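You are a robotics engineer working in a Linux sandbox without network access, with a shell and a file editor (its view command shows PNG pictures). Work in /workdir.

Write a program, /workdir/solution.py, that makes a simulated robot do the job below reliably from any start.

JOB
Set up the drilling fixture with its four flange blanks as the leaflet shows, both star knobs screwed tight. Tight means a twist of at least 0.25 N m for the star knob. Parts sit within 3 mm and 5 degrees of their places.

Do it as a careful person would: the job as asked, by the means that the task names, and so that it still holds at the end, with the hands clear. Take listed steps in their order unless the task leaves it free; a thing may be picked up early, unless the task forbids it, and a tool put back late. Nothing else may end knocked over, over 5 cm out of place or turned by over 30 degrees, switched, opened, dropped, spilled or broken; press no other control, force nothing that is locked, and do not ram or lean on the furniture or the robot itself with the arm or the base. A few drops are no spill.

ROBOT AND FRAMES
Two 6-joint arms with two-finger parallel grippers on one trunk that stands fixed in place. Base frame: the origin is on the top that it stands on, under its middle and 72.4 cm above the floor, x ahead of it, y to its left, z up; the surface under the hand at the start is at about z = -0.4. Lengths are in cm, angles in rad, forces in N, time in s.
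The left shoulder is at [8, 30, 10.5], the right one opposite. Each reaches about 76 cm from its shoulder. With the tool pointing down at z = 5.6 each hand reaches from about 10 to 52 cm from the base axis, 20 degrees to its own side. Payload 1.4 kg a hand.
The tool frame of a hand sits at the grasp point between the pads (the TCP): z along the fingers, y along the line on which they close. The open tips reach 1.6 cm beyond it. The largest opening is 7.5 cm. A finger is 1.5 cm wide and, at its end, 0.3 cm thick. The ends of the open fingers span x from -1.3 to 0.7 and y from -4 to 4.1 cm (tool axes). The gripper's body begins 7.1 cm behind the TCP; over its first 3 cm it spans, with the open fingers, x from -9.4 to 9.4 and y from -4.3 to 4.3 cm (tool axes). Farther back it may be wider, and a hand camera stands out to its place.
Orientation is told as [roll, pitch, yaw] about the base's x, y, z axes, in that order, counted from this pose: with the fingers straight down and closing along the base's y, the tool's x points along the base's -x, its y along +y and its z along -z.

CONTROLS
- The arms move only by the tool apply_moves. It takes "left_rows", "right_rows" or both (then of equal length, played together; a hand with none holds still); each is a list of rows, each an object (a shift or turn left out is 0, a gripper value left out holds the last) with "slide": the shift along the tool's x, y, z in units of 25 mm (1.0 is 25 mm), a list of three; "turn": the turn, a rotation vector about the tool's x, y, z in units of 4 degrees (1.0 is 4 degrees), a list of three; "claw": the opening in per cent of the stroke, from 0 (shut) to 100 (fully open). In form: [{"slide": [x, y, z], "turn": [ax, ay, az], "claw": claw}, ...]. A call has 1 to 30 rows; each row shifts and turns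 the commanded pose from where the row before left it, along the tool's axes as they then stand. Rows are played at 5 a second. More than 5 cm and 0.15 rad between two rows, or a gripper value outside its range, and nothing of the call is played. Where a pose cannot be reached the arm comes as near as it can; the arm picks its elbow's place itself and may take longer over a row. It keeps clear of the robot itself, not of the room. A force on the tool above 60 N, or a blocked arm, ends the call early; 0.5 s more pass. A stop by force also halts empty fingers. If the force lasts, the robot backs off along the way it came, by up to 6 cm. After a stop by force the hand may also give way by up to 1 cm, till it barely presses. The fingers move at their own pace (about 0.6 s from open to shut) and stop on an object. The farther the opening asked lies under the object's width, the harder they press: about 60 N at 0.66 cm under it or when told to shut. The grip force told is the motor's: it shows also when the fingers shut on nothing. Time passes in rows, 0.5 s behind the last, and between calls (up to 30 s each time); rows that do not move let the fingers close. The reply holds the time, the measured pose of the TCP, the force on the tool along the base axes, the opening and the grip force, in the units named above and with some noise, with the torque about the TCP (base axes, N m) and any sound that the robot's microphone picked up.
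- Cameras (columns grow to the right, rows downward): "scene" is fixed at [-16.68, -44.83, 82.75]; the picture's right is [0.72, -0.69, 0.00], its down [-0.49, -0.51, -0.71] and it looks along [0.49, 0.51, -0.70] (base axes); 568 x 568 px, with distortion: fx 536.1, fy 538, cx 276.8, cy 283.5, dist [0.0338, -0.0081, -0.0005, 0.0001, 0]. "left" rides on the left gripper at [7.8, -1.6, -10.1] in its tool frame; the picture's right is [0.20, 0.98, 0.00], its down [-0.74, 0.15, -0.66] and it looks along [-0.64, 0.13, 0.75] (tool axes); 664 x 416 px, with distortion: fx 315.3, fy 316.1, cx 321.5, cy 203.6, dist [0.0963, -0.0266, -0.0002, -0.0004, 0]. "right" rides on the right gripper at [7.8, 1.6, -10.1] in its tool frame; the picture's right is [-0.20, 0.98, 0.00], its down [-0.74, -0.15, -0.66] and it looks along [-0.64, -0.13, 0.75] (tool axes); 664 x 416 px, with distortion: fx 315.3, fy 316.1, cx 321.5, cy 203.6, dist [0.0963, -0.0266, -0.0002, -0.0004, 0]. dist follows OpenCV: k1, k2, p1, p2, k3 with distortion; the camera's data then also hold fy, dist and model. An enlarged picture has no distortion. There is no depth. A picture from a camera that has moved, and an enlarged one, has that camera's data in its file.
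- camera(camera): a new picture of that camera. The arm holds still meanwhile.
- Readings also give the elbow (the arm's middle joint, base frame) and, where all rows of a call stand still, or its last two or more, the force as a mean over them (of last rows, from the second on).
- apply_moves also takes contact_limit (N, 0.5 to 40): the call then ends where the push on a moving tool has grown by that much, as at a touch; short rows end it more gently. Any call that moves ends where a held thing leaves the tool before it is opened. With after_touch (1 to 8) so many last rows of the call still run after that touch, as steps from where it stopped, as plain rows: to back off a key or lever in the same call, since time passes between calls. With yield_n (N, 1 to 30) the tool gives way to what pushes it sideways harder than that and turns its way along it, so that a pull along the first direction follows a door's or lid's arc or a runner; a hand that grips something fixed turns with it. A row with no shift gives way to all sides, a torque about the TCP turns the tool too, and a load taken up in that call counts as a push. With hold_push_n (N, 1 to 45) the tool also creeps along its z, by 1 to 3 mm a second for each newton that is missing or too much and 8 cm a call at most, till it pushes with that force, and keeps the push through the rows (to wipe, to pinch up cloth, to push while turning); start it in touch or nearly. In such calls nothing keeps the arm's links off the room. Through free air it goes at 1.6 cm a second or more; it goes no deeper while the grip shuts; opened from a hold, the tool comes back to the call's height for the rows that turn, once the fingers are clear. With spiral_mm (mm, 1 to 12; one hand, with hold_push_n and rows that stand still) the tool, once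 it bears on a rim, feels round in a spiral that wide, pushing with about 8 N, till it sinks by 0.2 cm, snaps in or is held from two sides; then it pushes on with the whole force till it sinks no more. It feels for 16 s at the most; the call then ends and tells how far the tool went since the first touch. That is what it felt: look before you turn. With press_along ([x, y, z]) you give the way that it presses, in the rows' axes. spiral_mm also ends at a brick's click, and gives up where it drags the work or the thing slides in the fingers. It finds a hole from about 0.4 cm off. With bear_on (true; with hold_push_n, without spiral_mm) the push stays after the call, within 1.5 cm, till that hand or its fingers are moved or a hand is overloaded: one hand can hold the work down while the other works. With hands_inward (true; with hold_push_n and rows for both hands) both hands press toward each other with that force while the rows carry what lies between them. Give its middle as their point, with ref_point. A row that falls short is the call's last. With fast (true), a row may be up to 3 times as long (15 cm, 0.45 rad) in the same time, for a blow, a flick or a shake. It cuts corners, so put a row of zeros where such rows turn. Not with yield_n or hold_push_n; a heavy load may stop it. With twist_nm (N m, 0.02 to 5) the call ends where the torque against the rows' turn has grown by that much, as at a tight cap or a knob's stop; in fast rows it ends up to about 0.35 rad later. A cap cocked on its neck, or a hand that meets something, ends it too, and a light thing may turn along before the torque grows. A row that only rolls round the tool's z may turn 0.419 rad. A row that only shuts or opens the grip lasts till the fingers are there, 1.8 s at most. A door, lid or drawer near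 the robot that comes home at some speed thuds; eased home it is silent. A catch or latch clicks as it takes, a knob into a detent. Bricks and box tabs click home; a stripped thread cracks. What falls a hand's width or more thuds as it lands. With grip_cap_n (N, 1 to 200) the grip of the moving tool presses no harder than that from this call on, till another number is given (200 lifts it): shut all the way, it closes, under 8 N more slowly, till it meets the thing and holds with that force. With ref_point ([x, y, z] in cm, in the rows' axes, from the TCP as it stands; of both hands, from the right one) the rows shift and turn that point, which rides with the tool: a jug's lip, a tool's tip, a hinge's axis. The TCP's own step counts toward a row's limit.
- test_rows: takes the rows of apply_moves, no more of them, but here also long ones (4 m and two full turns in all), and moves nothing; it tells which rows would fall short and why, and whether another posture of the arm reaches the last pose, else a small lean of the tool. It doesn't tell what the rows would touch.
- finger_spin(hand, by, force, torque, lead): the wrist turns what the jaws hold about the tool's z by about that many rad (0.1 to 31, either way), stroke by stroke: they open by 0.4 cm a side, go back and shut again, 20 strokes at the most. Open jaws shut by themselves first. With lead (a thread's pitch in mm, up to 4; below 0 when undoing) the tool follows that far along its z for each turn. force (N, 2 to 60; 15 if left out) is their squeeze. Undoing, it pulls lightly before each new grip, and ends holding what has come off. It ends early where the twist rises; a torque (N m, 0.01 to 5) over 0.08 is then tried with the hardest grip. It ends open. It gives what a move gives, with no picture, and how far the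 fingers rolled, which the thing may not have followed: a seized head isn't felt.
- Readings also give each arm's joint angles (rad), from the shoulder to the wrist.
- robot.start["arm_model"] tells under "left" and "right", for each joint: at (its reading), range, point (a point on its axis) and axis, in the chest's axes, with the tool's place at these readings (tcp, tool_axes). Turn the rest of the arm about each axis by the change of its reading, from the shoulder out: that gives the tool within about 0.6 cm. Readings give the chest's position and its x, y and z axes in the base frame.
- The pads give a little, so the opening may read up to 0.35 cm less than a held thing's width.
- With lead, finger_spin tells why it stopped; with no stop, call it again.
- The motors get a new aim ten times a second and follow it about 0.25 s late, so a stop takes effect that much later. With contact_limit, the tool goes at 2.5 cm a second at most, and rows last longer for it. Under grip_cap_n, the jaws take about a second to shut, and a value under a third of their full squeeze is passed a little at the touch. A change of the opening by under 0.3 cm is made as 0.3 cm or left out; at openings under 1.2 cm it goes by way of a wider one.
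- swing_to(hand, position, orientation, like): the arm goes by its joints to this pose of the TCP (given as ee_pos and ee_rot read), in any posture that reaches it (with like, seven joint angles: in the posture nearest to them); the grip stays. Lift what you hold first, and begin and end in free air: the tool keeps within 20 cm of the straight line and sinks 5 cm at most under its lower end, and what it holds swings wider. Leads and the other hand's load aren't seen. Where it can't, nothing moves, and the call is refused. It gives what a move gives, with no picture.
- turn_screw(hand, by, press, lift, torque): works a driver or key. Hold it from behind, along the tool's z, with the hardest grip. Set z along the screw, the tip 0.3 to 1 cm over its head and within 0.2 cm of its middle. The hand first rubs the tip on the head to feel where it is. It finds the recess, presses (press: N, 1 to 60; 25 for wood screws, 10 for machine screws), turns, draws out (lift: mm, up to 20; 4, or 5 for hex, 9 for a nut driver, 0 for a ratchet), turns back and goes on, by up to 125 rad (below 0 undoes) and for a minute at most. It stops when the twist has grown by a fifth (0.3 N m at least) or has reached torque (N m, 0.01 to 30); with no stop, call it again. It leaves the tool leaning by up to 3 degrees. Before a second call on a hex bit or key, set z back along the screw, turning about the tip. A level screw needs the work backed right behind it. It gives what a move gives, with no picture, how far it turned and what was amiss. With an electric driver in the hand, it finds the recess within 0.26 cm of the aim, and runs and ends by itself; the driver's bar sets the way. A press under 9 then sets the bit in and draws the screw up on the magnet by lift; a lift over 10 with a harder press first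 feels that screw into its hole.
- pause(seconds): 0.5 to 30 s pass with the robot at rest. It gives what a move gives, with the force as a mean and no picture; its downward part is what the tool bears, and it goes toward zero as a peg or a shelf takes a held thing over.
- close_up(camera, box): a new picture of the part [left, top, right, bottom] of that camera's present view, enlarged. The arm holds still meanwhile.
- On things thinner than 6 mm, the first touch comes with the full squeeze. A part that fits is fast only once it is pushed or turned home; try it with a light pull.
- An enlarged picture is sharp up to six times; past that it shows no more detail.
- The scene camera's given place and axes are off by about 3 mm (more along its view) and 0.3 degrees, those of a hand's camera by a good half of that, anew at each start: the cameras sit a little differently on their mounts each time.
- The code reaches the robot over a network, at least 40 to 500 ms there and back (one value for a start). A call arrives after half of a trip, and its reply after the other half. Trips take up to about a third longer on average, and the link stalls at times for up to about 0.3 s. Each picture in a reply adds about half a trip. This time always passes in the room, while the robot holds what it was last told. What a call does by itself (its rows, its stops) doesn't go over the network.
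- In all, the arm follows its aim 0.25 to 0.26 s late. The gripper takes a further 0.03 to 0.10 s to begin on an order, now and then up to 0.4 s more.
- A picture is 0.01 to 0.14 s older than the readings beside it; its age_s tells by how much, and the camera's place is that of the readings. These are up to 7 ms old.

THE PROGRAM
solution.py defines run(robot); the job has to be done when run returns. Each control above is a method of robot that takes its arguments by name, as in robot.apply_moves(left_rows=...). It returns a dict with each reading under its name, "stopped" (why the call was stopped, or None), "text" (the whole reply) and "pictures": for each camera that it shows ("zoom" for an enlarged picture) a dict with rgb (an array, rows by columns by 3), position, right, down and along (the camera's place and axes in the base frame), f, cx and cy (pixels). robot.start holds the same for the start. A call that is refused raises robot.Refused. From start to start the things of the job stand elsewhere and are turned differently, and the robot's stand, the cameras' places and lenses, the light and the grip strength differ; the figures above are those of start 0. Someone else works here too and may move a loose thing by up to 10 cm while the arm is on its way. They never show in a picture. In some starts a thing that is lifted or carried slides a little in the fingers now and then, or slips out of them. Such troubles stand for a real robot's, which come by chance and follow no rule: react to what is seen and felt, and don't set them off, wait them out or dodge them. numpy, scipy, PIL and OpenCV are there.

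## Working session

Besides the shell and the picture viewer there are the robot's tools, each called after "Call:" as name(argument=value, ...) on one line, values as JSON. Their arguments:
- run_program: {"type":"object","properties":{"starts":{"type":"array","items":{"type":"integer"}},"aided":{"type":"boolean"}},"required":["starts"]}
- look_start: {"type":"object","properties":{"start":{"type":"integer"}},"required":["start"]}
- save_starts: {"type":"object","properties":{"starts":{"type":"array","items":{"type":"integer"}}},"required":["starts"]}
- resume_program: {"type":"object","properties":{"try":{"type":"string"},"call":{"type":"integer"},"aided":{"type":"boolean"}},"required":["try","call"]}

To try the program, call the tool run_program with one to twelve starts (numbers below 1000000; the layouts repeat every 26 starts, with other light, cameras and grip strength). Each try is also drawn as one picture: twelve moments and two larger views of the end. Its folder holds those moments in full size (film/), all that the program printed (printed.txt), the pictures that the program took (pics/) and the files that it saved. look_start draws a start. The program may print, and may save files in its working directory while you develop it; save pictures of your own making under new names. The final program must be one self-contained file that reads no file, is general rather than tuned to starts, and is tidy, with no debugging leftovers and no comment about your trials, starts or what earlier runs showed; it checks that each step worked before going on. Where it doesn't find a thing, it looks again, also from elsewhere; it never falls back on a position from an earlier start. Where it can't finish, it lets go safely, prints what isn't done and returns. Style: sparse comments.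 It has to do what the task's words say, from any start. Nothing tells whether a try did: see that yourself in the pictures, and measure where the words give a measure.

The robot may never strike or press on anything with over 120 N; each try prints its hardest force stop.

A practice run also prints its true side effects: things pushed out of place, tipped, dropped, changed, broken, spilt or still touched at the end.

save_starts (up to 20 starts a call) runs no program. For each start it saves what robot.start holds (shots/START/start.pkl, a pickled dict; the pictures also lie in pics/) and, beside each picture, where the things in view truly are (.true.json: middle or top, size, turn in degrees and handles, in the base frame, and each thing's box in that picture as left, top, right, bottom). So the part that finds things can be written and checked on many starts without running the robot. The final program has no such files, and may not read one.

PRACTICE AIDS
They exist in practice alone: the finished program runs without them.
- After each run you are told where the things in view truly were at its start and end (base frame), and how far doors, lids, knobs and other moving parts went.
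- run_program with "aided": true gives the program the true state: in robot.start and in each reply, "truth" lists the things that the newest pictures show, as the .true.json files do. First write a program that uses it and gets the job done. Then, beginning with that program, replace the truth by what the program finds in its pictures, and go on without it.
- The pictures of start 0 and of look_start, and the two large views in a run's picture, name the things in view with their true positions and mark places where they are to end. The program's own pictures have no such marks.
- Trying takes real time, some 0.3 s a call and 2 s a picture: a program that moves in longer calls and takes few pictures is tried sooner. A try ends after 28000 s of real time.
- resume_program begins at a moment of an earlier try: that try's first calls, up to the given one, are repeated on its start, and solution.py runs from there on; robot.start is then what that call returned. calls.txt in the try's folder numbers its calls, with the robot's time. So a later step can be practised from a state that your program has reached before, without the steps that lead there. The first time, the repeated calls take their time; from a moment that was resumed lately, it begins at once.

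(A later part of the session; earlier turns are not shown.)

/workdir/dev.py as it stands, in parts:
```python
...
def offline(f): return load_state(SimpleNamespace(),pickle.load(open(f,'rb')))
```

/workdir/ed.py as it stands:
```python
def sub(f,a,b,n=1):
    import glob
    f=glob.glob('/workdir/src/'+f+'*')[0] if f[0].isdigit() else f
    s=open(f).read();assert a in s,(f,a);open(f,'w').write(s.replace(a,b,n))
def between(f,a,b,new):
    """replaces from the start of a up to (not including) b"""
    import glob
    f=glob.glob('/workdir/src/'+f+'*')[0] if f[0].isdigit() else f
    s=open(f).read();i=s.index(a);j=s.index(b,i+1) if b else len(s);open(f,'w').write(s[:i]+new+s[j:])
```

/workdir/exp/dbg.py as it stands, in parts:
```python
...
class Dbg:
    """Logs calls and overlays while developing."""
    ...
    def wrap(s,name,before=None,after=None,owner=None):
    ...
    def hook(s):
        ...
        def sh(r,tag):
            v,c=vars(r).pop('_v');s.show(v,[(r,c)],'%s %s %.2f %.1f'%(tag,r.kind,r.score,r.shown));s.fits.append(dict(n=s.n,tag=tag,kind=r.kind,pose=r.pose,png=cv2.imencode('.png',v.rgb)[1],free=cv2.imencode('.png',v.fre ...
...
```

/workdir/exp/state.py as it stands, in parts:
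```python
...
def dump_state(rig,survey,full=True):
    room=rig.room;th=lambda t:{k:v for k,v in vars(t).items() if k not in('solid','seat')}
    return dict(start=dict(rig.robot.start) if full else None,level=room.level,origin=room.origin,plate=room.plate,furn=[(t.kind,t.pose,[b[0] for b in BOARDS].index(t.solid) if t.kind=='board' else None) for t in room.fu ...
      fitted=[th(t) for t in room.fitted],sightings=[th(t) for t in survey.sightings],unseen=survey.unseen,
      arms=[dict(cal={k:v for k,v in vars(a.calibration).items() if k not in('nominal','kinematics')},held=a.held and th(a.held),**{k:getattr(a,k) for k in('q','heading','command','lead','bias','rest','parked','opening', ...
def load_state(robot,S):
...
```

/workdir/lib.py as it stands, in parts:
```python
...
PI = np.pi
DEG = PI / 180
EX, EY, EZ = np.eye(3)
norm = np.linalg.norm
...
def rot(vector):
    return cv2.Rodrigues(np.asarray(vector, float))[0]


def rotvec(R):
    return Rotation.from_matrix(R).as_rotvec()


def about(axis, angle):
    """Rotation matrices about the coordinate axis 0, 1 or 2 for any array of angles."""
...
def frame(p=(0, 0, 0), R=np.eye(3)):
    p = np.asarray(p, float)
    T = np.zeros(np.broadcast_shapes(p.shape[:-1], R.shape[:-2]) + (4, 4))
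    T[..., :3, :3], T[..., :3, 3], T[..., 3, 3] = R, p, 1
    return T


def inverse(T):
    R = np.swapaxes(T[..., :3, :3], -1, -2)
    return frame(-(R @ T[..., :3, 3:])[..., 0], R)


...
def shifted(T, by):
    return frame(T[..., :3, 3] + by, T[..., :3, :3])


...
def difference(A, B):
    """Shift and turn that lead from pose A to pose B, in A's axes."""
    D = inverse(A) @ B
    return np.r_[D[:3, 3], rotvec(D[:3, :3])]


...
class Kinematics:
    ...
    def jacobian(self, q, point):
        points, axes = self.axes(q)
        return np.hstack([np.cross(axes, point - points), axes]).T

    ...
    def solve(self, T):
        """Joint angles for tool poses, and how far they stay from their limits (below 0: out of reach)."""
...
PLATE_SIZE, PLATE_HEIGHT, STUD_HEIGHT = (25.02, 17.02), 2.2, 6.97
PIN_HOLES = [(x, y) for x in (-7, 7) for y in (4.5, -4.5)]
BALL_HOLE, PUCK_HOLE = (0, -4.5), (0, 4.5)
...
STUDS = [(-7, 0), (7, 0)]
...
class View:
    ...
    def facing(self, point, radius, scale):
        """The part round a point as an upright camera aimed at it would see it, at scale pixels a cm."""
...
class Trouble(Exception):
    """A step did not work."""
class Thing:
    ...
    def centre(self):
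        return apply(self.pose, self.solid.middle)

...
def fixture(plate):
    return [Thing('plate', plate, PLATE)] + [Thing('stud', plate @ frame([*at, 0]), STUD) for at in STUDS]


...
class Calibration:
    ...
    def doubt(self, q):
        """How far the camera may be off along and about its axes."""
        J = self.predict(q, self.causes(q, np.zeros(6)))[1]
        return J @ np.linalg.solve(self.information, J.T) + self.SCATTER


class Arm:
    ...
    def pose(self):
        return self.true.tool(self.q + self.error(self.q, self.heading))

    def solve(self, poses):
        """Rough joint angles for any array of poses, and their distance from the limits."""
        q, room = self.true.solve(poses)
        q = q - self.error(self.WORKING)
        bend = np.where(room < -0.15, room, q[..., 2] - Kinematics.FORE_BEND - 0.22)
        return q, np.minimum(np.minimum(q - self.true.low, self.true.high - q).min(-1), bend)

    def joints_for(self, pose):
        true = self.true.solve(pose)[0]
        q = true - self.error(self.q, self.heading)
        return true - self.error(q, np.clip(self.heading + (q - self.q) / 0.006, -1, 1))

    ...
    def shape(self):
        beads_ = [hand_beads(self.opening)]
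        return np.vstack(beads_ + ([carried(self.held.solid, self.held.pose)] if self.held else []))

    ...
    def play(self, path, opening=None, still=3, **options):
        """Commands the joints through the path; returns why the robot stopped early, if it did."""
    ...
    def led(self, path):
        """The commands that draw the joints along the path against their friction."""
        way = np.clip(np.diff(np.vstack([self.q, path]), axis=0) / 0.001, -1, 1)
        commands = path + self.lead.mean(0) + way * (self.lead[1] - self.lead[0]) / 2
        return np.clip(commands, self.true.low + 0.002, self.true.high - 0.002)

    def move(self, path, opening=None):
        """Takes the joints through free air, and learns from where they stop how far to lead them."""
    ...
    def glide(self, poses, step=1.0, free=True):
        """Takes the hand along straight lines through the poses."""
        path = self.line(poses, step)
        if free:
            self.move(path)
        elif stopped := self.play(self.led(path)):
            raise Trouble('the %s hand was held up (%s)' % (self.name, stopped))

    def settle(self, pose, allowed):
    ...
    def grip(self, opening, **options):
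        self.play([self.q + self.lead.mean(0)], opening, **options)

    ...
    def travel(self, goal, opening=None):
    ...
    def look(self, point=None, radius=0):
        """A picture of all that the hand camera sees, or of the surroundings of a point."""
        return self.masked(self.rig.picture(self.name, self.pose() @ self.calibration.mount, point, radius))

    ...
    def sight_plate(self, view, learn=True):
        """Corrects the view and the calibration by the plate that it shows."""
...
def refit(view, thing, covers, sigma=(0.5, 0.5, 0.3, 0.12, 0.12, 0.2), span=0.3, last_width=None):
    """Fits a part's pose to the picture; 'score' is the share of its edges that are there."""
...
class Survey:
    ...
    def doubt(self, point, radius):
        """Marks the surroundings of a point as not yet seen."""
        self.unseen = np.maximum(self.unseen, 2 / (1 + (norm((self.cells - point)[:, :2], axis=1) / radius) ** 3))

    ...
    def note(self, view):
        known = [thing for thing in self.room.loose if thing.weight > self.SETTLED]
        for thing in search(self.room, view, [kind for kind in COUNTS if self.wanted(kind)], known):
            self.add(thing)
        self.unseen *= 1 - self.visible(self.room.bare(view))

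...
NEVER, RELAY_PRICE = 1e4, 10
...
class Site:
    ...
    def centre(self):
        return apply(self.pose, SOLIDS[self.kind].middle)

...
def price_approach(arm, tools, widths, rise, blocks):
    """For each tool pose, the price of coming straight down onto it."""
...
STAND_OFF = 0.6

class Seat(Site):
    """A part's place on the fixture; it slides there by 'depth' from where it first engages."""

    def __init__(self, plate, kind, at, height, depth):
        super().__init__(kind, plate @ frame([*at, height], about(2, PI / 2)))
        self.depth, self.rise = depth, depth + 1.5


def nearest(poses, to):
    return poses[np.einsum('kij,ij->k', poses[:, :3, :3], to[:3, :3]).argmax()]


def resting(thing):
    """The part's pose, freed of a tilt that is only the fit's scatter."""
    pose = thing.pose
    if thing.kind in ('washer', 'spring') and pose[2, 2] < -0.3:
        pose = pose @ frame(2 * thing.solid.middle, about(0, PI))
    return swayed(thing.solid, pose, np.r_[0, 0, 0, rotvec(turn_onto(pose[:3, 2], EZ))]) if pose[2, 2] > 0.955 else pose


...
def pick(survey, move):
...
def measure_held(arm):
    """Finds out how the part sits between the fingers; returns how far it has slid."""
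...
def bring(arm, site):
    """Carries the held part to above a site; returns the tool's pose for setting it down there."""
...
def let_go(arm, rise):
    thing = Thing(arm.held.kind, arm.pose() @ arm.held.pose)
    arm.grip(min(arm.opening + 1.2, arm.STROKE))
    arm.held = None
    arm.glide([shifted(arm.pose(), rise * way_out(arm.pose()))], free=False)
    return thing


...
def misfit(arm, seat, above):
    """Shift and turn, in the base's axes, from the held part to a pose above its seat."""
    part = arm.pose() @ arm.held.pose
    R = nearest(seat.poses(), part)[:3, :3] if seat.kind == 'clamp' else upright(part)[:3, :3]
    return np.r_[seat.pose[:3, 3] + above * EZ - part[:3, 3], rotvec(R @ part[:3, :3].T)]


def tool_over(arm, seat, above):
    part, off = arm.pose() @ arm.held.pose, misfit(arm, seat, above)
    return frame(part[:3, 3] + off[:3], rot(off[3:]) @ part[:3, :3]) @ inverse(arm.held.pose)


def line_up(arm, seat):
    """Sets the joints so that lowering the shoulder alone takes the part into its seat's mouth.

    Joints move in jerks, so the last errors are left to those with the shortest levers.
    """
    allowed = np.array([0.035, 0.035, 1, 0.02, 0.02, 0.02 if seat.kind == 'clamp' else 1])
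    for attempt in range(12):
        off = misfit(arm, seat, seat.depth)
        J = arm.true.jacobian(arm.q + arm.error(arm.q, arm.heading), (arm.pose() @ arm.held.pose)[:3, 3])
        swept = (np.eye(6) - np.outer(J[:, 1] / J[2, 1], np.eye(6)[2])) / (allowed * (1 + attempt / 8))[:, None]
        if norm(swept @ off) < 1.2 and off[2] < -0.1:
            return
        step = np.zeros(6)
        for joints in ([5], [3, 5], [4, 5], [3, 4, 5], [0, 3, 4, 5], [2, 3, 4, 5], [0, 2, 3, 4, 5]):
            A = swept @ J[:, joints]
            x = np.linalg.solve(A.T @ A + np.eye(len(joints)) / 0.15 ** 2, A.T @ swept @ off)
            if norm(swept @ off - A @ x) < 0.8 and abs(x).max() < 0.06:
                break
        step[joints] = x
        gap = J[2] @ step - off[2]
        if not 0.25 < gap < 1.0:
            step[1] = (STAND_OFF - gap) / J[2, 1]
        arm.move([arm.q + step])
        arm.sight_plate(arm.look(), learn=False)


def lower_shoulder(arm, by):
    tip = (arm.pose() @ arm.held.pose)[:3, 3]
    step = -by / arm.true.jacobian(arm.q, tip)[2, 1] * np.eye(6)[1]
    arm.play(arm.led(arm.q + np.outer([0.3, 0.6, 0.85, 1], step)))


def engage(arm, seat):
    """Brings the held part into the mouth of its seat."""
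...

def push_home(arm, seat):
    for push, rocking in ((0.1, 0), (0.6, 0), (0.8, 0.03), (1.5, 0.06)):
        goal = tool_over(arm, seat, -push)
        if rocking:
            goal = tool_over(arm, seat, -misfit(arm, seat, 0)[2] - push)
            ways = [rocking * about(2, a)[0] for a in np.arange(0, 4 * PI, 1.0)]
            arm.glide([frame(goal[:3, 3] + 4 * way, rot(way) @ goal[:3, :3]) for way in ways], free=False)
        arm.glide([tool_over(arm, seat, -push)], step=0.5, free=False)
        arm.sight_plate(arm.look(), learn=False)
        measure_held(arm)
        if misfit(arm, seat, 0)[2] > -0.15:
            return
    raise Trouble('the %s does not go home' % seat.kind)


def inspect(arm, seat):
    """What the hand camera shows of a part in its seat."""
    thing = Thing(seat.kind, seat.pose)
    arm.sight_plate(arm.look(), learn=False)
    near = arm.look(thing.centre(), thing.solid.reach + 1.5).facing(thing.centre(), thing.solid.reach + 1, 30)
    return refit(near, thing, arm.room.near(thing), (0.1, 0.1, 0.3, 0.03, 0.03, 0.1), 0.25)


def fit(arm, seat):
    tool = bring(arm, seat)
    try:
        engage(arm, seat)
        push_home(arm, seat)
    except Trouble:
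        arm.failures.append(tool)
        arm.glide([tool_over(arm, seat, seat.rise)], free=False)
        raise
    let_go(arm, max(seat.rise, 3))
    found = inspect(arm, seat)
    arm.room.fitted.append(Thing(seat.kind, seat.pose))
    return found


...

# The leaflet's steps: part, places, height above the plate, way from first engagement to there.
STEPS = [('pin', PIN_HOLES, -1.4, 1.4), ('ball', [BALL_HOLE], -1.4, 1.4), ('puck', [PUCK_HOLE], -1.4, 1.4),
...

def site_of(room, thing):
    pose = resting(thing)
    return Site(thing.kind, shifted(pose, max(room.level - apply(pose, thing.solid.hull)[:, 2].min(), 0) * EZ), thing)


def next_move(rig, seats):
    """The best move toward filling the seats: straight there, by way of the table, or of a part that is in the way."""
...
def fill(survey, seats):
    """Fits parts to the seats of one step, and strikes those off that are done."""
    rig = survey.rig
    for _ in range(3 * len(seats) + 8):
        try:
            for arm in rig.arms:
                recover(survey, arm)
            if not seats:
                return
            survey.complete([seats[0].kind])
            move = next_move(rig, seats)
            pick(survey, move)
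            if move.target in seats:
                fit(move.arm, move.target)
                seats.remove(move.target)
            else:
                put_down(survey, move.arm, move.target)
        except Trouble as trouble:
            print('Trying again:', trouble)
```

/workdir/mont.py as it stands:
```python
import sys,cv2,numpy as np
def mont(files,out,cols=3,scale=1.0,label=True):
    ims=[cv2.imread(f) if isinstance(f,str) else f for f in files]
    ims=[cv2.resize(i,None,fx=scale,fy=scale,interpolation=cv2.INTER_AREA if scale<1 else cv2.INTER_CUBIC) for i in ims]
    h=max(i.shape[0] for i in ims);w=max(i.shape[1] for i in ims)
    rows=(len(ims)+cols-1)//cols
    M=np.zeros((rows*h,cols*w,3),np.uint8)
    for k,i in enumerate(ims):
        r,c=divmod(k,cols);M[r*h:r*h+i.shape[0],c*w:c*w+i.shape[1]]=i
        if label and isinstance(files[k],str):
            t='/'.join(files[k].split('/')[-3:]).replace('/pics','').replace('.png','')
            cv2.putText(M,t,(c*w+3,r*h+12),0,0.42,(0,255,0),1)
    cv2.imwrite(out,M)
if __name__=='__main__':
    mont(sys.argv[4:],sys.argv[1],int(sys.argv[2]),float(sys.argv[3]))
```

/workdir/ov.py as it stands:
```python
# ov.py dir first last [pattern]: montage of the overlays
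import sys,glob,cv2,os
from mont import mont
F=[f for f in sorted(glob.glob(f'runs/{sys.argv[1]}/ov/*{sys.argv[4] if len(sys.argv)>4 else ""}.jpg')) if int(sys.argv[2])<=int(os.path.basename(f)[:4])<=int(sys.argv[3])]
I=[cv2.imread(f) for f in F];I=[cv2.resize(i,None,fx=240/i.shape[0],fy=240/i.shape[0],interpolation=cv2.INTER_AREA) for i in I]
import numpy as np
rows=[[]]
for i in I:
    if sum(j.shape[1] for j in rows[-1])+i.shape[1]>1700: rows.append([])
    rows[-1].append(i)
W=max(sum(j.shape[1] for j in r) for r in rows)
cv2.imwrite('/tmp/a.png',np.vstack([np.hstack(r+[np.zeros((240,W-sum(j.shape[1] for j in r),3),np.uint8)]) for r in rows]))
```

```bash
cd /workdir && cat lg.sh ed.py build.py; grep -n "SEATED\|DONE\|STOP\|PICK" runs/021_start0/log.txt | cut -c1-170 | head -40; sed -n 10,24p src/75_survey.py
```

```text
# lg.sh run first last [exclude]
awk -v a=$2 -v b=$3 '$1>=a && $1<=b' runs/$1/log.txt | grep -v "${4:-zzzz}" | cut -c1-${5:-150}
def sub(f,a,b,n=1):
    import glob
    f=glob.glob('/workdir/src/'+f+'*')[0] if f[0].isdigit() else f
    s=open(f).read();assert a in s,(f,a);open(f,'w').write(s.replace(a,b,n))
def between(f,a,b,new):
    """replaces from the start of a up to (not including) b"""
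    import glob
    f=glob.glob('/workdir/src/'+f+'*')[0] if f[0].isdigit() else f
    s=open(f).read();i=s.index(a);j=s.index(b,i+1) if b else len(s);open(f,'w').write(s[:i]+new+s[j:])
import sys,glob
def source(extra=()):
    return ''.join(open(f).read() for f in sorted(glob.glob('/workdir/src/*.py')))+''.join('\n\n'+open(f).read() for f in extra)
if __name__=='__main__':
    open('/workdir/lib.py','w').write(source())
    open('/workdir/solution.py','w').write(source(sys.argv[1:]))
    compile(open('/workdir/solution.py').read(),'solution.py','exec')
1:0 0s PICK pin left 29.6 31.2 1.3; lean 7 w 3.1 price 1.9 -> -7. 4.5 0.5;
18:23 126s   SEATED pin 0.3 0. -0.5 0. -0.3 0. ; F [4.2, -1.8, 2.0]
20:27 130s   DONE 0.76 1.00 -0.1 0. -0.1 0. 0.1 0. ;
21:27 130s PICK pin left 49.7 10.7 1.2; lean 15 w 3.1 price 2.0 -> -7. -4.5 0.5;
36:48 157s   SEATED pin 0.4 -0.6 -0.3 -0.1 0.1 -0. ; F [3.4, -0.7, 2.3]
38:52 161s   DONE 0.76 1.00 -0.2 0.4 -0. -0. 0.1 -0. ;
39:52 161s PICK pin left 35.8 26.3 1.3; lean 15 w 3.1 price 2.3 -> 7. -4.5 0.5;
54:72 186s   SEATED pin 0.4 -0.5 -0.3 -0. 0.2 0. ; F [2.0, -3.4, 2.9]
56:76 190s   DONE 0.82 1.00 -0.3 0.3 -0.1 -0. 0.2 -0. ;
57:76 190s PICK pin left 13.5 35.5 1.3; lean -23 w 3.1 price 6.6 -> 7. 4.5 0.5;
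76:103 225s   SEATED pin 0.3 -0. -0.6 0.1 -0.5 0. ; F [5.3, -1.3, 2.4]
78:107 229s   DONE 0.79 1.00 -0.1 0.1 -0.3 -0.1 -0.1 0. ;
79:107 229s PICK ball left 43.8 56.1 1.9; lean 15 w 2.2 price 1.8 -> 0. -4.5 1.2;
95:132 261s   SEATED ball 0.2 -0.5 -0.5 -0.1 -0.1 0. ; F [2.8, -2.3, 1.8]
97:136 265s   DONE 0.68 0.91 0. 0.3 0.3 -0.1 0.1 0. ;
98:136 265s PICK puck right 46.2 -3.9 1.2; lean 22 w 2.6 price 0.7 -> 0. 4.5 0.6;
118:169 308s   SEATED puck -0.1 -0.3 -0.1 0.3 0.5 -0. ; F [3.9, 5.5, 2.2]
120:173 312s   DONE 0.89 0.89 -0.1 0.5 0. -0.1 0.1 0. ;
121:173 312s PICK spring left 43.1 25.4 0.9; lean 7 w 1.8 price 0.4 -> -7. 0. 1.5;
142:208 360s STOP stopped in row 17 (left hand): the force on the tool passed its limit at 76 N (the readings are from after the stop); the commanded pose is now the meas
157:219 377s PICK spring left 26.4 38.4 1. ; lean 15 w 1.8 price 0.4 -> 7. -0. 1.5;
216:271 446s PICK spring left 9.6 9.2 0.9; lean 15 w 1.8 price 0.6 -> -7. 0. 1.5;
267:316 508s PICK spring left 20.6 12.9 0.9; lean 15 w 1.8 price 0.7 -> -7. 0. 1.5;
301:344 542s   SEATED spring -0.9 0. -0.8 -0.5 0.7 0. ; F [0.9, -0.1, 8.8]
305:348 547s   DONE 0.81 0.88 0.9 0.5 1.9 0.2 -0.2 -0. ;
306:348 547s PICK spring right 15.9 9. 1.1; lean 15 w 1.8 price 0.4 -> 7. -0. 1.5;
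353:388 609s STOP stopped in row 8 (right hand): the held thing left the tool; the commanded pose is now the measured one
363:407 634s PICK spring left 32.5 3.7 3.1; lean 15 w 1.8 price 2.2 -> 7. -0. 1.5;
368:410 645s PICK spring left 32.5 3.7 3.1; lean 15 w 1.8 price 2.4 -> 7. -0. 1.5;
369:410 645s PICK spring right 32.5 3.7 3.1; lean 15 w 1.8 price 2.5 -> 7. -0. 1.5;
372:411 653s PICK spring right 32.5 3.7 3.1; lean 15 w 1.8 price 2.9 -> 7. -0. 1.5;
373:411 653s PICK spring left 32.5 3.7 3.1; lean -7 w 1.8 price 4.5 -> 7. -0. 1.5;
376:412 663s PICK spring right 32.5 3.7 3.1; lean -7 w 1.8 price 5.1 -> 7. -0. 1.5;
379:413 667s PICK spring left 32.5 3.7 3.1; lean -0 w 1.8 price 5.5 -> 7. -0. 1.5;
382:414 673s PICK spring right 32.5 3.7 3.1; lean -7 w 1.8 price 5.6 -> 7. -0. 1.5;
    rays = unit([first.centre() - first.eye, second.centre() - second.eye])
    A = rays.T * [1, -1]
    along = np.linalg.solve(A.T @ A + 0.02 * np.eye(2), A.T @ (second.centre() - first.centre()))
    ends = np.array([first.centre(), second.centre()]) + np.clip(along, -2.6, 2.6)[:, None] * rays
    return ends.mean(0), norm(ends[0] - ends[1])


class Survey:
    """Gathers sightings from all cameras and keeps the likeliest ones as the room's loose parts."""
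    SURE, SETTLED = 0.16, 0.5

    def __init__(self, rig):
        self.rig, self.room, self.sightings = rig, rig.room, []
        cells = np.array(list(itertools.product(np.arange(-63, 64, 3.0), np.arange(-45, 43, 3.0), [-PLATE_HEIGHT])))
        cells[(abs(cells[:, :2]) < np.divide(PLATE_SIZE, 2)).all(1), 2] = 0
```

```bash
cd /workdir && ./lg.sh 021_start0 186 210 travel 140; ./lg.sh 021_start0 336 348 travel 140; python ov.py runs/021_start0 190 208
```

```text
186 338s   held 0.71 0.55 change 0.7 -0.1 -1.5 -0.2 -1.6 0. ; vs plan -0.2 0.2 -1.5; open 1.76
187 338s     plate 0.87 182 corr -0.9 -0.5 -0.6; off -0.4 2. -10.9 0.8 1.1 0. ;
189 340s     plate 0.90 168 corr -0.4 -1.5 0.3; off 1.1 -0.2 -4.6 -0.1 -0.2 0. ;
190 340s   held 0.68 0.56 change 0. -0. -0.1 0.1 -0.1 -0. ; vs plan -0.1 0.1 -1.6; open 1.76
192 342s     plate 0.88 169 corr 0.7 0.7 0.1; off 0.9 -0.6 -4.4 0. -0.1 0. ;
194 343s     plate 0.89 169 corr -0.7 0.6 0.4; off -0.9 0.3 -4.2 0.2 0.4 0. ;
196 345s     plate 0.90 169 corr -0.4 0.2 -0.1; off -0.7 0.4 -4.3 0.2 0.3 -0. ;
198 347s     plate 0.87 168 corr 0.9 0.1 -0.1; off 1.9 -0.9 -4.5 -0. -0.2 -0. ;
200 349s     plate 0.88 169 corr -0.2 -0.2 -0.3; off 0.8 -0.3 -4.6 0. -0.1 0. ;
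202 350s     plate 0.88 169 corr -0. -0.2 -0.1; off 0.7 -0.3 -4.6 0. -0.1 -0. ;
204 352s     plate 0.88 169 corr 0. -0. -0.; off 0.8 -0.3 -4.7 0. -0.1 0. ;
206 354s     plate 0.90 170 corr -0.5 -0.2 0.4; off -0.9 0.4 -4.4 0.2 0.3 -0. ;
207 356s   lowered 0.94 -0.1 0.5 5. -0.5 -1.4 -0. ; F [-1.9, 0.9, -0.2]
208 360s STOP stopped in row 17 (left hand): the force on the tool passed its limit at 76 N (the readings are from after the stop); the comm
208 360s TEXT stops so far: 1, the hardest at 76 N
209 363s TEXT stops so far: 1, the hardest at 76 N
210 364s TEXT stops so far: 1, the hardest at 76 N
336 532s     plate 0.93 127 corr 1.4 -0.3 0.1; off 0.2 -0.1 -3.6 0.2 -0.2 0. ;
337 534s TEXT stops so far: 1, the hardest at 76 N
337 534s   lowered 0.86 0.4 0.1 2.8 -0.3 -1.3 0. ; F [-2.1, -0.3, -0.3]
338 536s TEXT stops so far: 1, the hardest at 76 N
338 536s   lowered 0.62 0.7 0.1 7.5 -0.6 -2.1 -0. ; F [-1.2, 0.6, 0.4]
339 540s TEXT stops so far: 1, the hardest at 76 N
340 540s     plate 0.88 107 corr 0.5 0.3 -0.4; off -0.6 -1.5 68.1 -0.1 0.4 -0. ;
341 540s   held 0.68 0.47 change -0.7 0.1 0.1 -0.8 2.1 0.2; vs plan -1.7 0.2 -1.2; open 1.76
342 542s TEXT stops so far: 1, the hardest at 76 N
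343 542s     plate 0.87 119 corr -0.2 0.1 -0.1; off -0.9 -0.3 68.4 -0.2 0.5 -0. ;
344 542s   held 0.71 0.49 change -0.3 0. 0.5 -0.2 0.3 0. ; vs plan -2. 0.2 -0.7; open 1.76
344 542s   SEATED spring -0.9 0. -0.8 -0.5 0.7 0. ; F [0.9, -0.1, 8.8]
345 544s TEXT stops so far: 1, the hardest at 76 N
346 547s TEXT stops so far: 1, the hardest at 76 N
347 547s     plate 0.81 143 corr -0. 0. 0.4;
348 547s   DONE 0.81 0.88 0.9 0.5 1.9 0.2 -0.2 -0. ;
348 547s PICK spring right 15.9 9. 1.1; lean 15 w 1.8 price 0.4 -> 7. -0. 1.5;Traceback (most recent call last):
  File "/workdir/ov.py", line 12, in <module>
    cv2.imwrite('/tmp/a.png',np.vstack([np.hstack(r+[np.zeros((240,W-sum(j.shape[1] for j in r),3),np.uint8)]) for r in rows]))
    ~~~~~~~~~~~^^^^^^^^^^^^^^^^^^^^^^^^^^^^^^^^^^^^^^^^^^^^^^^^^^^^^^^^^^^^^^^^^^^^^^^^^^^^^^^^^^^^^^^^^^^^^^^^^^^^^^^^^^^^^^^^
cv2.error: OpenCV(4.12.0) /io/opencv/modules/imgcodecs/src/loadsave.cpp:1146: error: (-215:Assertion failed) !_img.empty() in function 'imwrite'
```

View /tmp/a.png

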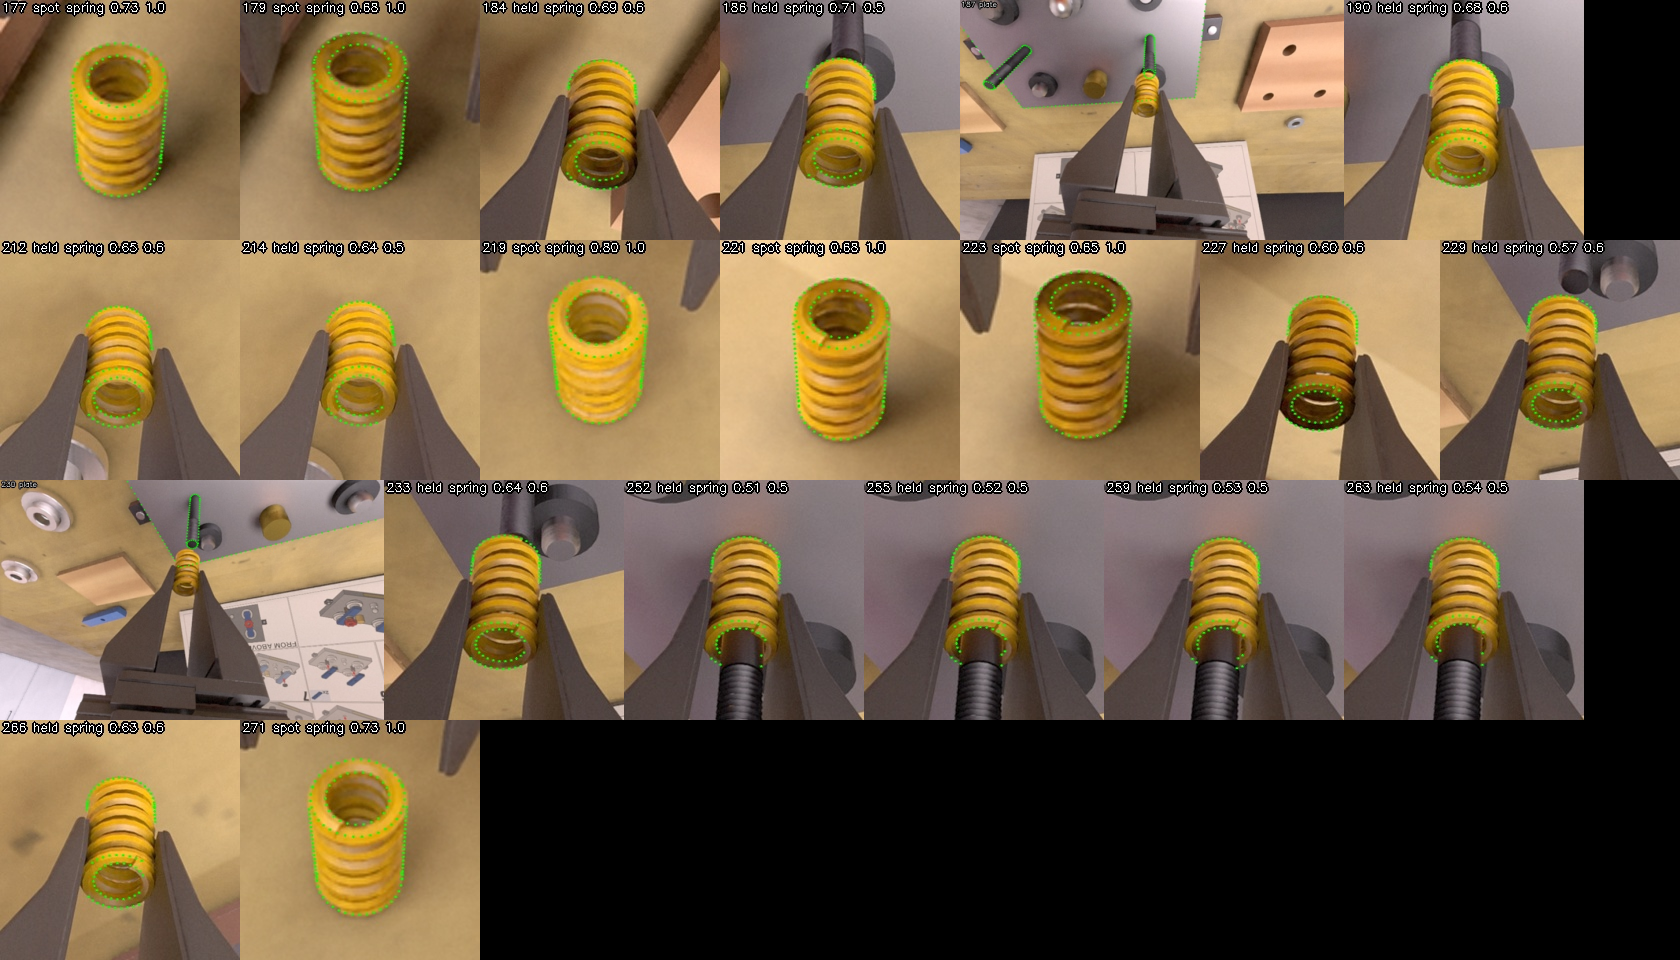

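```bash
cd /workdir && cat > /tmp/p.py <<'EOF'
import sys;sys.path.insert(0,'/workdir')
from ed import *
between('85','class Seat','def nearest','''class Seat(Site):
    """A part's place on the fixture. It slides there by 'depth' from where it engages, the last 'slack' by itself."""

    def __init__(self, plate, kind, at, height, depth, slack):
        super().__init__(kind, plate @ frame([*at, height], about(2, PI / 2)))
        self.depth, self.slack, self.rise = depth, slack, depth + 1.5

    def holds(self, thing):
        off = difference(self.pose, resting(thing) if self.kind in ('washer', 'spring') else thing.pose)
        return (thing.kind == self.kind and norm(off[:2]) < 0.3 and abs(off[2]) < 0.25 + self.slack / 2 and
                abs(thing.pose[2, 2]) > 0.99)


''')
between('85','def push_home','def inspect','''def push_home(arm, seat):
    """Slides the engaged part down, rocking it where it sticks."""
    track = tool_over(arm, seat, 0)

    def tool_at(height):
        return shifted(track, (seat.pose[2, 3] + height - (track @ arm.held.pose)[2, 3]) * EZ)

    if seat.depth > 1.5:
        arm.glide([tool_at(1.0)], step=0.4, free=False)
    for push, rocking in ((0.1, 0), (0.6, 0), (0.8, 0.03), (1.4, 0.06)):
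        if rocking:
            goal = tool_at(-misfit(arm, seat, 0)[2] - push)
            ways = [rocking * about(2, a)[0] for a in np.arange(0, 4 * PI, 1.0)]
            arm.glide([frame(goal[:3, 3] + 4 * way, rot(way) @ goal[:3, :3]) for way in ways], step=0.3, free=False)
        arm.glide([tool_at(seat.slack - push)], step=0.2, free=False)
        arm.sight_plate(arm.look(), learn=False)
        measure_held(arm)
        off = misfit(arm, seat, 0)
        if norm(off[:2]) > 0.5:
            break
        if -off[2] < 0.15 + 1.5 * seat.slack:
            return
    raise Trouble('the %s does not go home' % seat.kind)


def square_up(arm, seat):
    """Turns a held clamp into line with its seat."""
    for _ in range(4):
        if abs(misfit(arm, seat, 0)[5]) > 0.012:
            arm.glide([tool_over(arm, seat, 0)], step=0.1, free=False)
            arm.sight_plate(arm.look(), learn=False)
            measure_held(arm)


''')
between('85','def fit(',None,'''def fit(survey, arm, seat):
    tool = bring(arm, seat)
    try:
        engage(arm, seat)
        push_home(arm, seat)
        if seat.kind == 'clamp':
            square_up(arm, seat)
    except Trouble:
        arm.failures.append(tool)
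        arm.glide([shifted(arm.pose(), max(tool[2, 3] + seat.rise - arm.pose()[2, 3], 0) * EZ)], free=False)
        raise
    let_go(arm, max(seat.rise, 3))
    found = inspect(arm, seat)
    if found.score < 0.3 or not seat.holds(found):
        survey.doubt(seat.centre(), 8)
        survey.note(arm.look())
        raise Trouble('the %s does not sit right' % seat.kind)
    arm.room.fitted.append(Thing(seat.kind, seat.pose))
''')
sub('85',"def lower_shoulder(arm, by):\n    tip = (arm.pose() @ arm.held.pose)[:3, 3]\n    step = -by / arm.true.jacobian(arm.q, tip)[2, 1] * np.eye(6)[1]\n    arm.play(arm.led(arm.q + np.outer([0.3, 0.6, 0.85, 1], step)))",
"def lower_shoulder(arm, by):\n    tip = (arm.pose() @ arm.held.pose)[:3, 3]\n    step = -by / arm.true.jacobian(arm.q, tip)[2, 1] * np.eye(6)[1]\n    arm.play(arm.led(np.linspace(arm.q, arm.q + step, 3 + int(abs(by) / 0.25))[1:]))")
sub('85',"allowed = np.array([0.035, 0.035, 1, 0.02, 0.02, 0.02 if seat.kind == 'clamp' else 1])",
"mouth = {'washer': 0.035, 'knob': 0.04, 'clamp': 0.045}.get(seat.kind, 0.06)\n    allowed = np.array([mouth, mouth, 1, 0.02, 0.02, 0.02 if seat.kind == 'clamp' else 1])")
between('90',"# The leaflet's",'def site_of','''# The leaflet's steps: part, places, height above the plate, and the seat's depth and slack.
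STEPS = [('pin', PIN_HOLES, -1.4, 1.4, 0), ('ball', [BALL_HOLE], -1.4, 1.4, 0), ('puck', [PUCK_HOLE], -1.4, 1.4, 0),
         ('spring', STUDS, 0, STUD_HEIGHT, 0.45), ('flange', PIN_HOLES, 1.0, 1.3, 0.05),
         ('clamp', STUDS, 3.2, STUD_HEIGHT - 3.8, 0.1), ('washer', STUDS, 5.1, STUD_HEIGHT - 5.1, 0.35),
         ('knob', STUDS, 5.9, STUD_HEIGHT - 5.9, 0)]


''')
sub('90','fit(move.arm, move.target)','fit(survey, move.arm, move.target)')
EOF
python /tmp/p.py
cat > src/87_knob.py <<'EOF'


# ---------------------------------------------------------------- the star knobs

PITCH, LOBE = 0.15, PI / 4


class Thread(Seat):
    """A knob's seat: a hold is the better there the farther the hand can turn on from it."""

    def poses(self):
        return self.pose @ frame(R=about(2, np.arange(24) * LOBE / 3))

    @staticmethod
    def strokes(prices):
        """The prices of turning on by one, two, three and four lobes."""
        worst = np.maximum.accumulate([np.roll(prices, k, axis=-1) for k in range(13)])[3::3]
        return (worst.T + 16 / np.arange(1, 5) - 4).T

    def surcharged(self, prices):
        return self.strokes(prices).min(0)


def swing_round(arm, knob, hold, by, step, **options):
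    """Takes the hand round with a knob that is screwed down by this angle from the given pose."""
    angles = np.linspace(0, by, int(abs(by) / step) + 2)[1:]
    tools = knob @ frame(-np.outer(angles, EZ) * PITCH / (2 * PI), about(2, -angles)) @ inverse(hold)
    return arm.play(arm.led(np.array([arm.joints_for(tool) for tool in tools])), still=2, **options)


def best_stroke(arm, seat):
    """The hold, the knob's pose at the stroke's start and the stroke's length that suit the arm best."""
    poses, widths, prices = holds('knob')
    some = poses[:, 2, 2] < -0.6
    taking, _ = price_spins(arm, seat, poses[some], widths[some] + 0.6)
    total = seat.strokes(taking) + prices[some, None] / 2
    lobes, hold, spin = np.unravel_index(total.argmin(), total.shape)
    if total.min() >= NEVER:
        raise Trouble('the hand cannot turn the knob')
    return poses[some][hold], seat.poses()[spin], (lobes + 1) * LOBE
EOF
cat > /tmp/p.py <<'EOF'
import sys;sys.path.insert(0,'/workdir')
from ed import *
between('80','def price_site','def cheapest','''def price_spins(arm, site, hold_poses, widths):
    """For each way to hold the part and each of the site's poses, the price and the tool's pose."""
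    tools = site.poses()[None] @ inverse(hold_poses)[:, None]
    prices = np.full(tools.shape[:2], NEVER)
    sensible = (tools[..., 2, 2] < -0.35) & (abs(tools[..., 2, 1]) < 0.73)
    blocks = arm.room.blocks(without=[site.thing])
    prices[sensible] = price_approach(arm, tools[sensible], np.broadcast_to(widths[:, None], prices.shape)[sensible],
                                      site.rise, blocks) + 20 * tools[sensible][:, 2, 1] ** 2
    return prices, tools


def price_site(arm, site, hold_poses, widths):
    """For each way to hold the part, the least price of the site and the tool pose that has it."""
    prices, tools = price_spins(arm, site, hold_poses, widths)
    prices = site.surcharged(prices)
    return prices.min(1), tools[np.arange(len(tools)), prices.argmin(1)]


''')
EOF
python /tmp/p.py; python build.py; cat t_plan.py; cat > t_k.py <<'EOF'
from dev import *
for n in (0,3,15,24):
    rig,survey=offline('runs/012_start%d/state.pkl'%n);room=rig.room
    room.loose=[]
    for kind,ats,*r in STEPS[:7]: room.fitted+=[Thing(kind,Seat(room.plate,kind,at,*r).pose) for at in ats]
    for at in STUDS:
        s=Thread(room.plate,'knob',at,*STEPS[7][2:])
        for a in rig.arms:
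            try:
                h,p,l=best_stroke(a,s);print(n,at,a.name,'r %.0f'%norm((s.pose[:3,3]-a.true.base)[:2]),'lean %.0f'%(np.arctan2(-h[0,2],-h[2,2])/DEG),l/DEG,a.solve(p@inverse(h))[0].round(2))
            except Trouble as t: print(n,at,a.name,'r %.0f'%norm((s.pose[:3,3]-a.true.base)[:2]),t)
EOF
python t_k.py
```

```text
from dev import *
# dry run of the planner over the whole job
for f in sys.argv[1:]:
    rig,s=offline(f);room=rig.room;out=[];t0=time.process_time()
    for kind,ats,z,d in STEPS:
        seats=[globals().get('Thread' if kind=='knob' else '',Seat)(room.plate,kind,at,z,d) for at in ats]
        for _ in range(len(seats)+5):
            if not seats: break
            try: m=next_move(rig,seats)
            except Trouble as e: out.append('FAIL '+kind);break
            t=m.source.thing;m.arm.parked=False;m.arm.other.parked=True
            tl=lambda p:angle_between(p[:3,2],EZ)/DEG
            out.append('%s%s:%s%.0f'%(t.kind[:2],'T%.0f'%tl(t.pose) if tl(t.pose)>17 else '',m.arm.name[0],m.price))
            if m.target in seats: seats.remove(m.target);s.forget(t);room.fitted.append(Thing(kind,m.target.pose));s.choose()
            else: t.pose=m.target.pose;out[-1]+='>T%.0f'%tl(t.pose)
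    print(f.split('/')[1],' '.join(out),'cpu %.0f'%(time.process_time()-t0))
0 (-7, 0) left r 34 lean 7 180.0 [-0.35  0.25  1.62  1.28  0.14  1.4 ]
0 (-7, 0) right r 56 lean 45 90.0 [0.87 0.85 0.81 0.96 0.64 0.9 ]
0 (7, 0) left r 39 lean 22 135.0 [-0.83  0.34  1.5   1.15  0.36  1.07]
0 (7, 0) right r 43 lean 30 135.0 [0.79 0.53 1.23 1.22 0.51 1.38]
3 (-7, 0) left r 46 lean 45 135.0 [-1.14  0.52  1.31  0.98  0.75  1.16]
3 (-7, 0) right r 36 lean 7 180.0 [0.76 0.32 1.51 1.27 0.12 1.51]
3 (7, 0) left r 59 lean 45 45.0 [-1.13  0.76  0.99  0.63  0.34  0.35]
3 (7, 0) right r 31 lean -0 180.0 [ 0.44  0.17  1.72  1.22 -0.01  1.31]
15 (-7, 0) left r 52 lean 38 90.0 [-1.06  0.71  0.99  1.06  0.53  0.87]
15 (-7, 0) right r 36 lean 22 135.0 [0.47 0.27 1.58 1.22 0.38 1.35]
15 (7, 0) left r 63 lean 52 45.0 [-1.19  0.9   0.83  0.61  0.45  0.38]
15 (7, 0) right r 30 lean -0 180.0 [0.27 0.2  1.68 1.29 0.   1.05]
24 (-7, 0) left r 36 lean 7 180.0 [-0.44  0.34  1.5   1.26  0.12  1.59]
24 (-7, 0) right r 54 lean 45 90.0 [0.76 0.68 1.13 0.81 0.62 0.75]
24 (7, 0) left r 32 lean -0 180.0 [-0.76  0.22  1.68  1.21 -0.01  1.39]
24 (7, 0) right r 41 lean 22 135.0 [0.93 0.47 1.33 1.25 0.41 1.25]
```

```bash
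cd /workdir && cat > exp/e8.py <<'EOF'
def run(robot):
    cv2.setNumThreads(1);t0=time.time();n=os.getcwd().split('start')[-1].split('_')[0]
    S=pickle.load(open('/workdir/runs/012_start%s/state.pkl'%n,'rb'));rig,survey=load_state(robot,S);D=Dbg(rig);D.hook();room=rig.room;L=D.log
    D.wrap('next_move',lambda *a:pickle.dump(dump_state(rig,survey,False),open('s%d.pkl'%D.n,'wb')))
    try:
        for kind,ats,*r in STEPS[:7]:
            seats=[Seat(room.plate,kind,at,*r) for at in ats if at[0]>0];fill(survey,seats)
            if seats: print('left',kind);break
        seat=Thread(room.plate,'knob',STUDS[1],*STEPS[7][2:])
        m=next_move(rig,[seat]);arm=m.arm;pick(survey,m);bring(arm,seat);D.seat=seat
        def FT(): return [D.reply.get(arm.name+k) for k in('_contact_force','_torque','_opening','_grasp_force')]
        def st(tag):
            arm.sight_plate(arm.look(),learn=False);measure_held(arm);L('##',tag,D.mm(misfit(arm,seat,seat.depth)),*FT())
        arm.sight_plate(arm.look());arm.glide([tool_over(arm,seat,seat.depth+STAND_OFF)]);st('over')
        line_up(arm,seat)
        for push in (0.5,0.7):
            lower_shoulder(arm,push-misfit(arm,seat,seat.depth)[2]);st('low')
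        knob=tool_over(arm,seat,-misfit(arm,seat,0)[2]-0.3)@arm.held.pose
        pr,tools=price_spins(arm,seat,arm.held.pose[None],np.array([arm.opening]));k=np.einsum('kij,ij->k',tools[0][:,:3,:3],arm.pose()[:3,:3]).argmax()
        by=(seat.strokes(pr)[:,0,k].argmin()+1)*LOBE
        L('## stop',swing_round(arm,knob,arm.held.pose,by,0.125,twist_nm=0.3));st('turned %.0f'%(by/DEG))
        lower_shoulder(arm,-0.5);st('pull')
        lower_shoulder(arm,0.5);st('back')
        let_go(arm,3)
        def see(z):
            arm.sight_plate(arm.look(),learn=False);t=Thing('knob',shifted(seat.pose,z*EZ))
            near=arm.look(t.centre(),4.5).facing(t.centre(),3.6,30)
            f=max((refit(near,Thing('knob',t.pose@frame(R=about(2,a))),room.near(t),(0.1,0.1,0.3,0.03,0.03,0.15),0.25) for a in np.arange(3)*LOBE/3),key=lambda f:f.score)
            L('## see %.2f'%f.score,D.mm(difference(seat.pose,f.pose)));D.sh(f,'knob');return f
        hold,start,by=best_stroke(arm,seat);L('## stroke',by/DEG)
        def approach(z):
            arm.travel(arm.joints_for(shifted(start@inverse(hold),(z+2.5)*EZ)),5.3)
            f=see(z);off=difference(start,f.pose);yaw=np.arctan2(*(inverse(start)@f.pose)[1::-1,0])
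            k=start@frame([0,0,off[2]],about(2,wrap(yaw+LOBE/2,LOBE)))
            arm.settle(k@inverse(hold),0.12);return k
        knob=approach(0.9)
        for i in range(30):
            arm.grip(0,grip_cap_n=10)
            s=swing_round(arm,knob,hold,by,0.125,twist_nm=0.15);L('## stroke',i,s,*FT())
            if s: break
            knob=shifted(knob,-by*PITCH/2/PI*EZ)
            arm.grip(5.3)
            swing_round(arm,knob@frame([0,0,-by*PITCH/2/PI],about(2,-by)),hold,-by,0.125)
            f=see(knob[2,3]-seat.pose[2,3]);L('   hand off',D.mm(difference(knob@inverse(hold),arm.pose())));knob[2,3]=f.pose[2,3]
        for tw in (0.3,0.5):
            arm.grip(5.3);arm.glide([shifted(arm.pose(),2.5*EZ)],free=False)
            knob=approach(0)
            arm.grip(0,grip_cap_n=200);p0=arm.pose()
            s=swing_round(arm,knob,hold,LOBE,0.03,twist_nm=tw);L('## tight',tw,s,*FT(),'turned',rotvec(arm.pose()[:3,:3]@p0[:3,:3].T)/DEG)
        arm.grip(5.3);arm.glide([shifted(arm.pose(),2.5*EZ)],free=False)
        knob=approach(0);arm.grip(0,grip_cap_n=200);p0=arm.pose()
        for i in range(14):
            swing_round(arm,knob@frame(R=about(2,-0.02*i)),hold,0.02,0.03);L('## curve %.1f'%(0.02*(i+1)/DEG),*FT(),'turned',rotvec(arm.pose()[:3,:3]@p0[:3,:3].T)/DEG,'lag',(1000*(arm.command-arm.q)).round())
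            if abs(FT()[1][2])>0.9: break
        arm.grip(5.3);arm.glide([shifted(arm.pose(),2.5*EZ)],free=False);see(0)
    except Exception: print(traceback.format_exc()[-400:])
    pickle.dump(dump_state(rig,survey),open('state.pkl','wb'))
    pickle.dump(D.fits,open('fits.pkl','wb'));pickle.dump(D.moves,open('moves.pkl','wb'));print('real',round(time.time()-t0))
EOF
python build.py exp/state.py exp/dbg.py exp/e8.py
```

```text
(no output)
```

Call:
resume_program(try="012_start24", call=55, aided=true)

```text
start 24: the program ran to its end; ended at 384 s after 158 calls; force stops 0; side effects: none; picture: runs/023_start24/film.png
truly, at the start (base frame, cm): flange blank middle [16.2, 25.7, 0.3], turned -133.0 degrees; locating pin middle [47.7, 12.4, 1.0], turned 23.0 degrees; flange blank middle [19.8, 16.4, 0.3], turned -137.0 degrees; locating pin middle [46.2, 24.2, 1.0], turned 27.0 degrees; flange blank middle [7.9, 8.1, 0.3], turned -19.0 degrees; locating pin middle [49.4, 2.6, 1.0], turned -147.0 degrees; flange blank middle [0.8, -10.8, 0.3], turned -154.0 degrees; tooling ball middle [61.9, 35.6, 1.8], turned 177.0 degrees; brass setting puck middle [35.0, 25.8, 1.1], turned 105.0 degrees; lift spring middle [43.9, 43.3, 0.7], turned 143.0 degrees; bridge clamp middle [30.7, -9.0, 0.1], turned -159.0 degrees; thick washer middle [64.3, 42.8, -0.4], turned -131.0 degrees; lift spring middle [25.1, 21.4, 0.7], turned -134.0 degrees; bridge clamp middle [-8.6, 17.9, 0.1], turned -123.0 degrees; thick washer middle [60.2, 46.5, -0.4], turned -168.0 degrees; star knob middle [29.9, 38.8, 0.4], turned 179.0 degrees
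truly, at the end (base frame, cm): flange blank middle [16.2, 25.7, 0.3], turned -133.0 degrees; locating pin middle [47.7, 12.4, 1.0], turned 23.0 degrees; flange blank middle [29.6, 1.1, 3.5], turned -118.0 degrees; locating pin middle [24.4, 8.4, 1.8], turned -18.0 degrees; flange blank middle [24.4, 8.4, 3.5], turned -61.0 degrees; locating pin middle [49.4, 2.6, 1.0], turned -147.0 degrees; flange blank middle [0.8, -10.8, 0.3], turned -154.0 degrees; tooling ball middle [61.9, 35.6, 1.8], turned 177.0 degrees; brass setting puck middle [35.0, 25.8, 1.1], turned 105.0 degrees; lift spring middle [43.9, 43.3, 0.7], turned 143.0 degrees; bridge clamp middle [18.3, -5.7, 0.2], turned 149.0 degrees; thick washer middle [64.3, 42.8, -0.4], turned -131.0 degrees; lift spring middle [27.1, 4.8, 2.9], turned -166.0 degrees; bridge clamp middle [-8.6, 17.9, 0.1], turned -123.0 degrees; thick washer middle [60.2, 46.5, -0.4], turned -168.0 degrees; star knob middle [29.9, 38.8, 0.4], turned 179.0 degrees
Trying again: no free way for the left arm
Trying again: the left arm fell short (stopped in row 11 (left hand): the held thing left the tool; the commanded pose is now the measured one)
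Trying again: no free way for the left arm
Trying again: no free way for the left arm
Trying again: the clamp lies otherwise than planned for
Trying again: no free way for the right arm
Trying again: no free way for the right arm
Trying again: no free way for the right arm
Trying again: no free way for the right arm
Trying again: no free way for the right arm
Trying again: no free way for the right arm
left clamp
()
    ~~~~~~~~~~~~~~^^
  File "solution.py", line 993, in park
    self.travel(self.rest)
    ~~~~~~~~~~~^^^^^^^^^^^
  File "solution.py", line 2162, in g
    r=f(*a,**k)
  File "solution.py", line 971, in travel
    path = self.route(goal, shape)
  File "solution.py", line 964, in route
    raise Trouble('no free way for the %s arm' % self.name)
<run_path>.Trouble: no free way for the right arm

real 301
```

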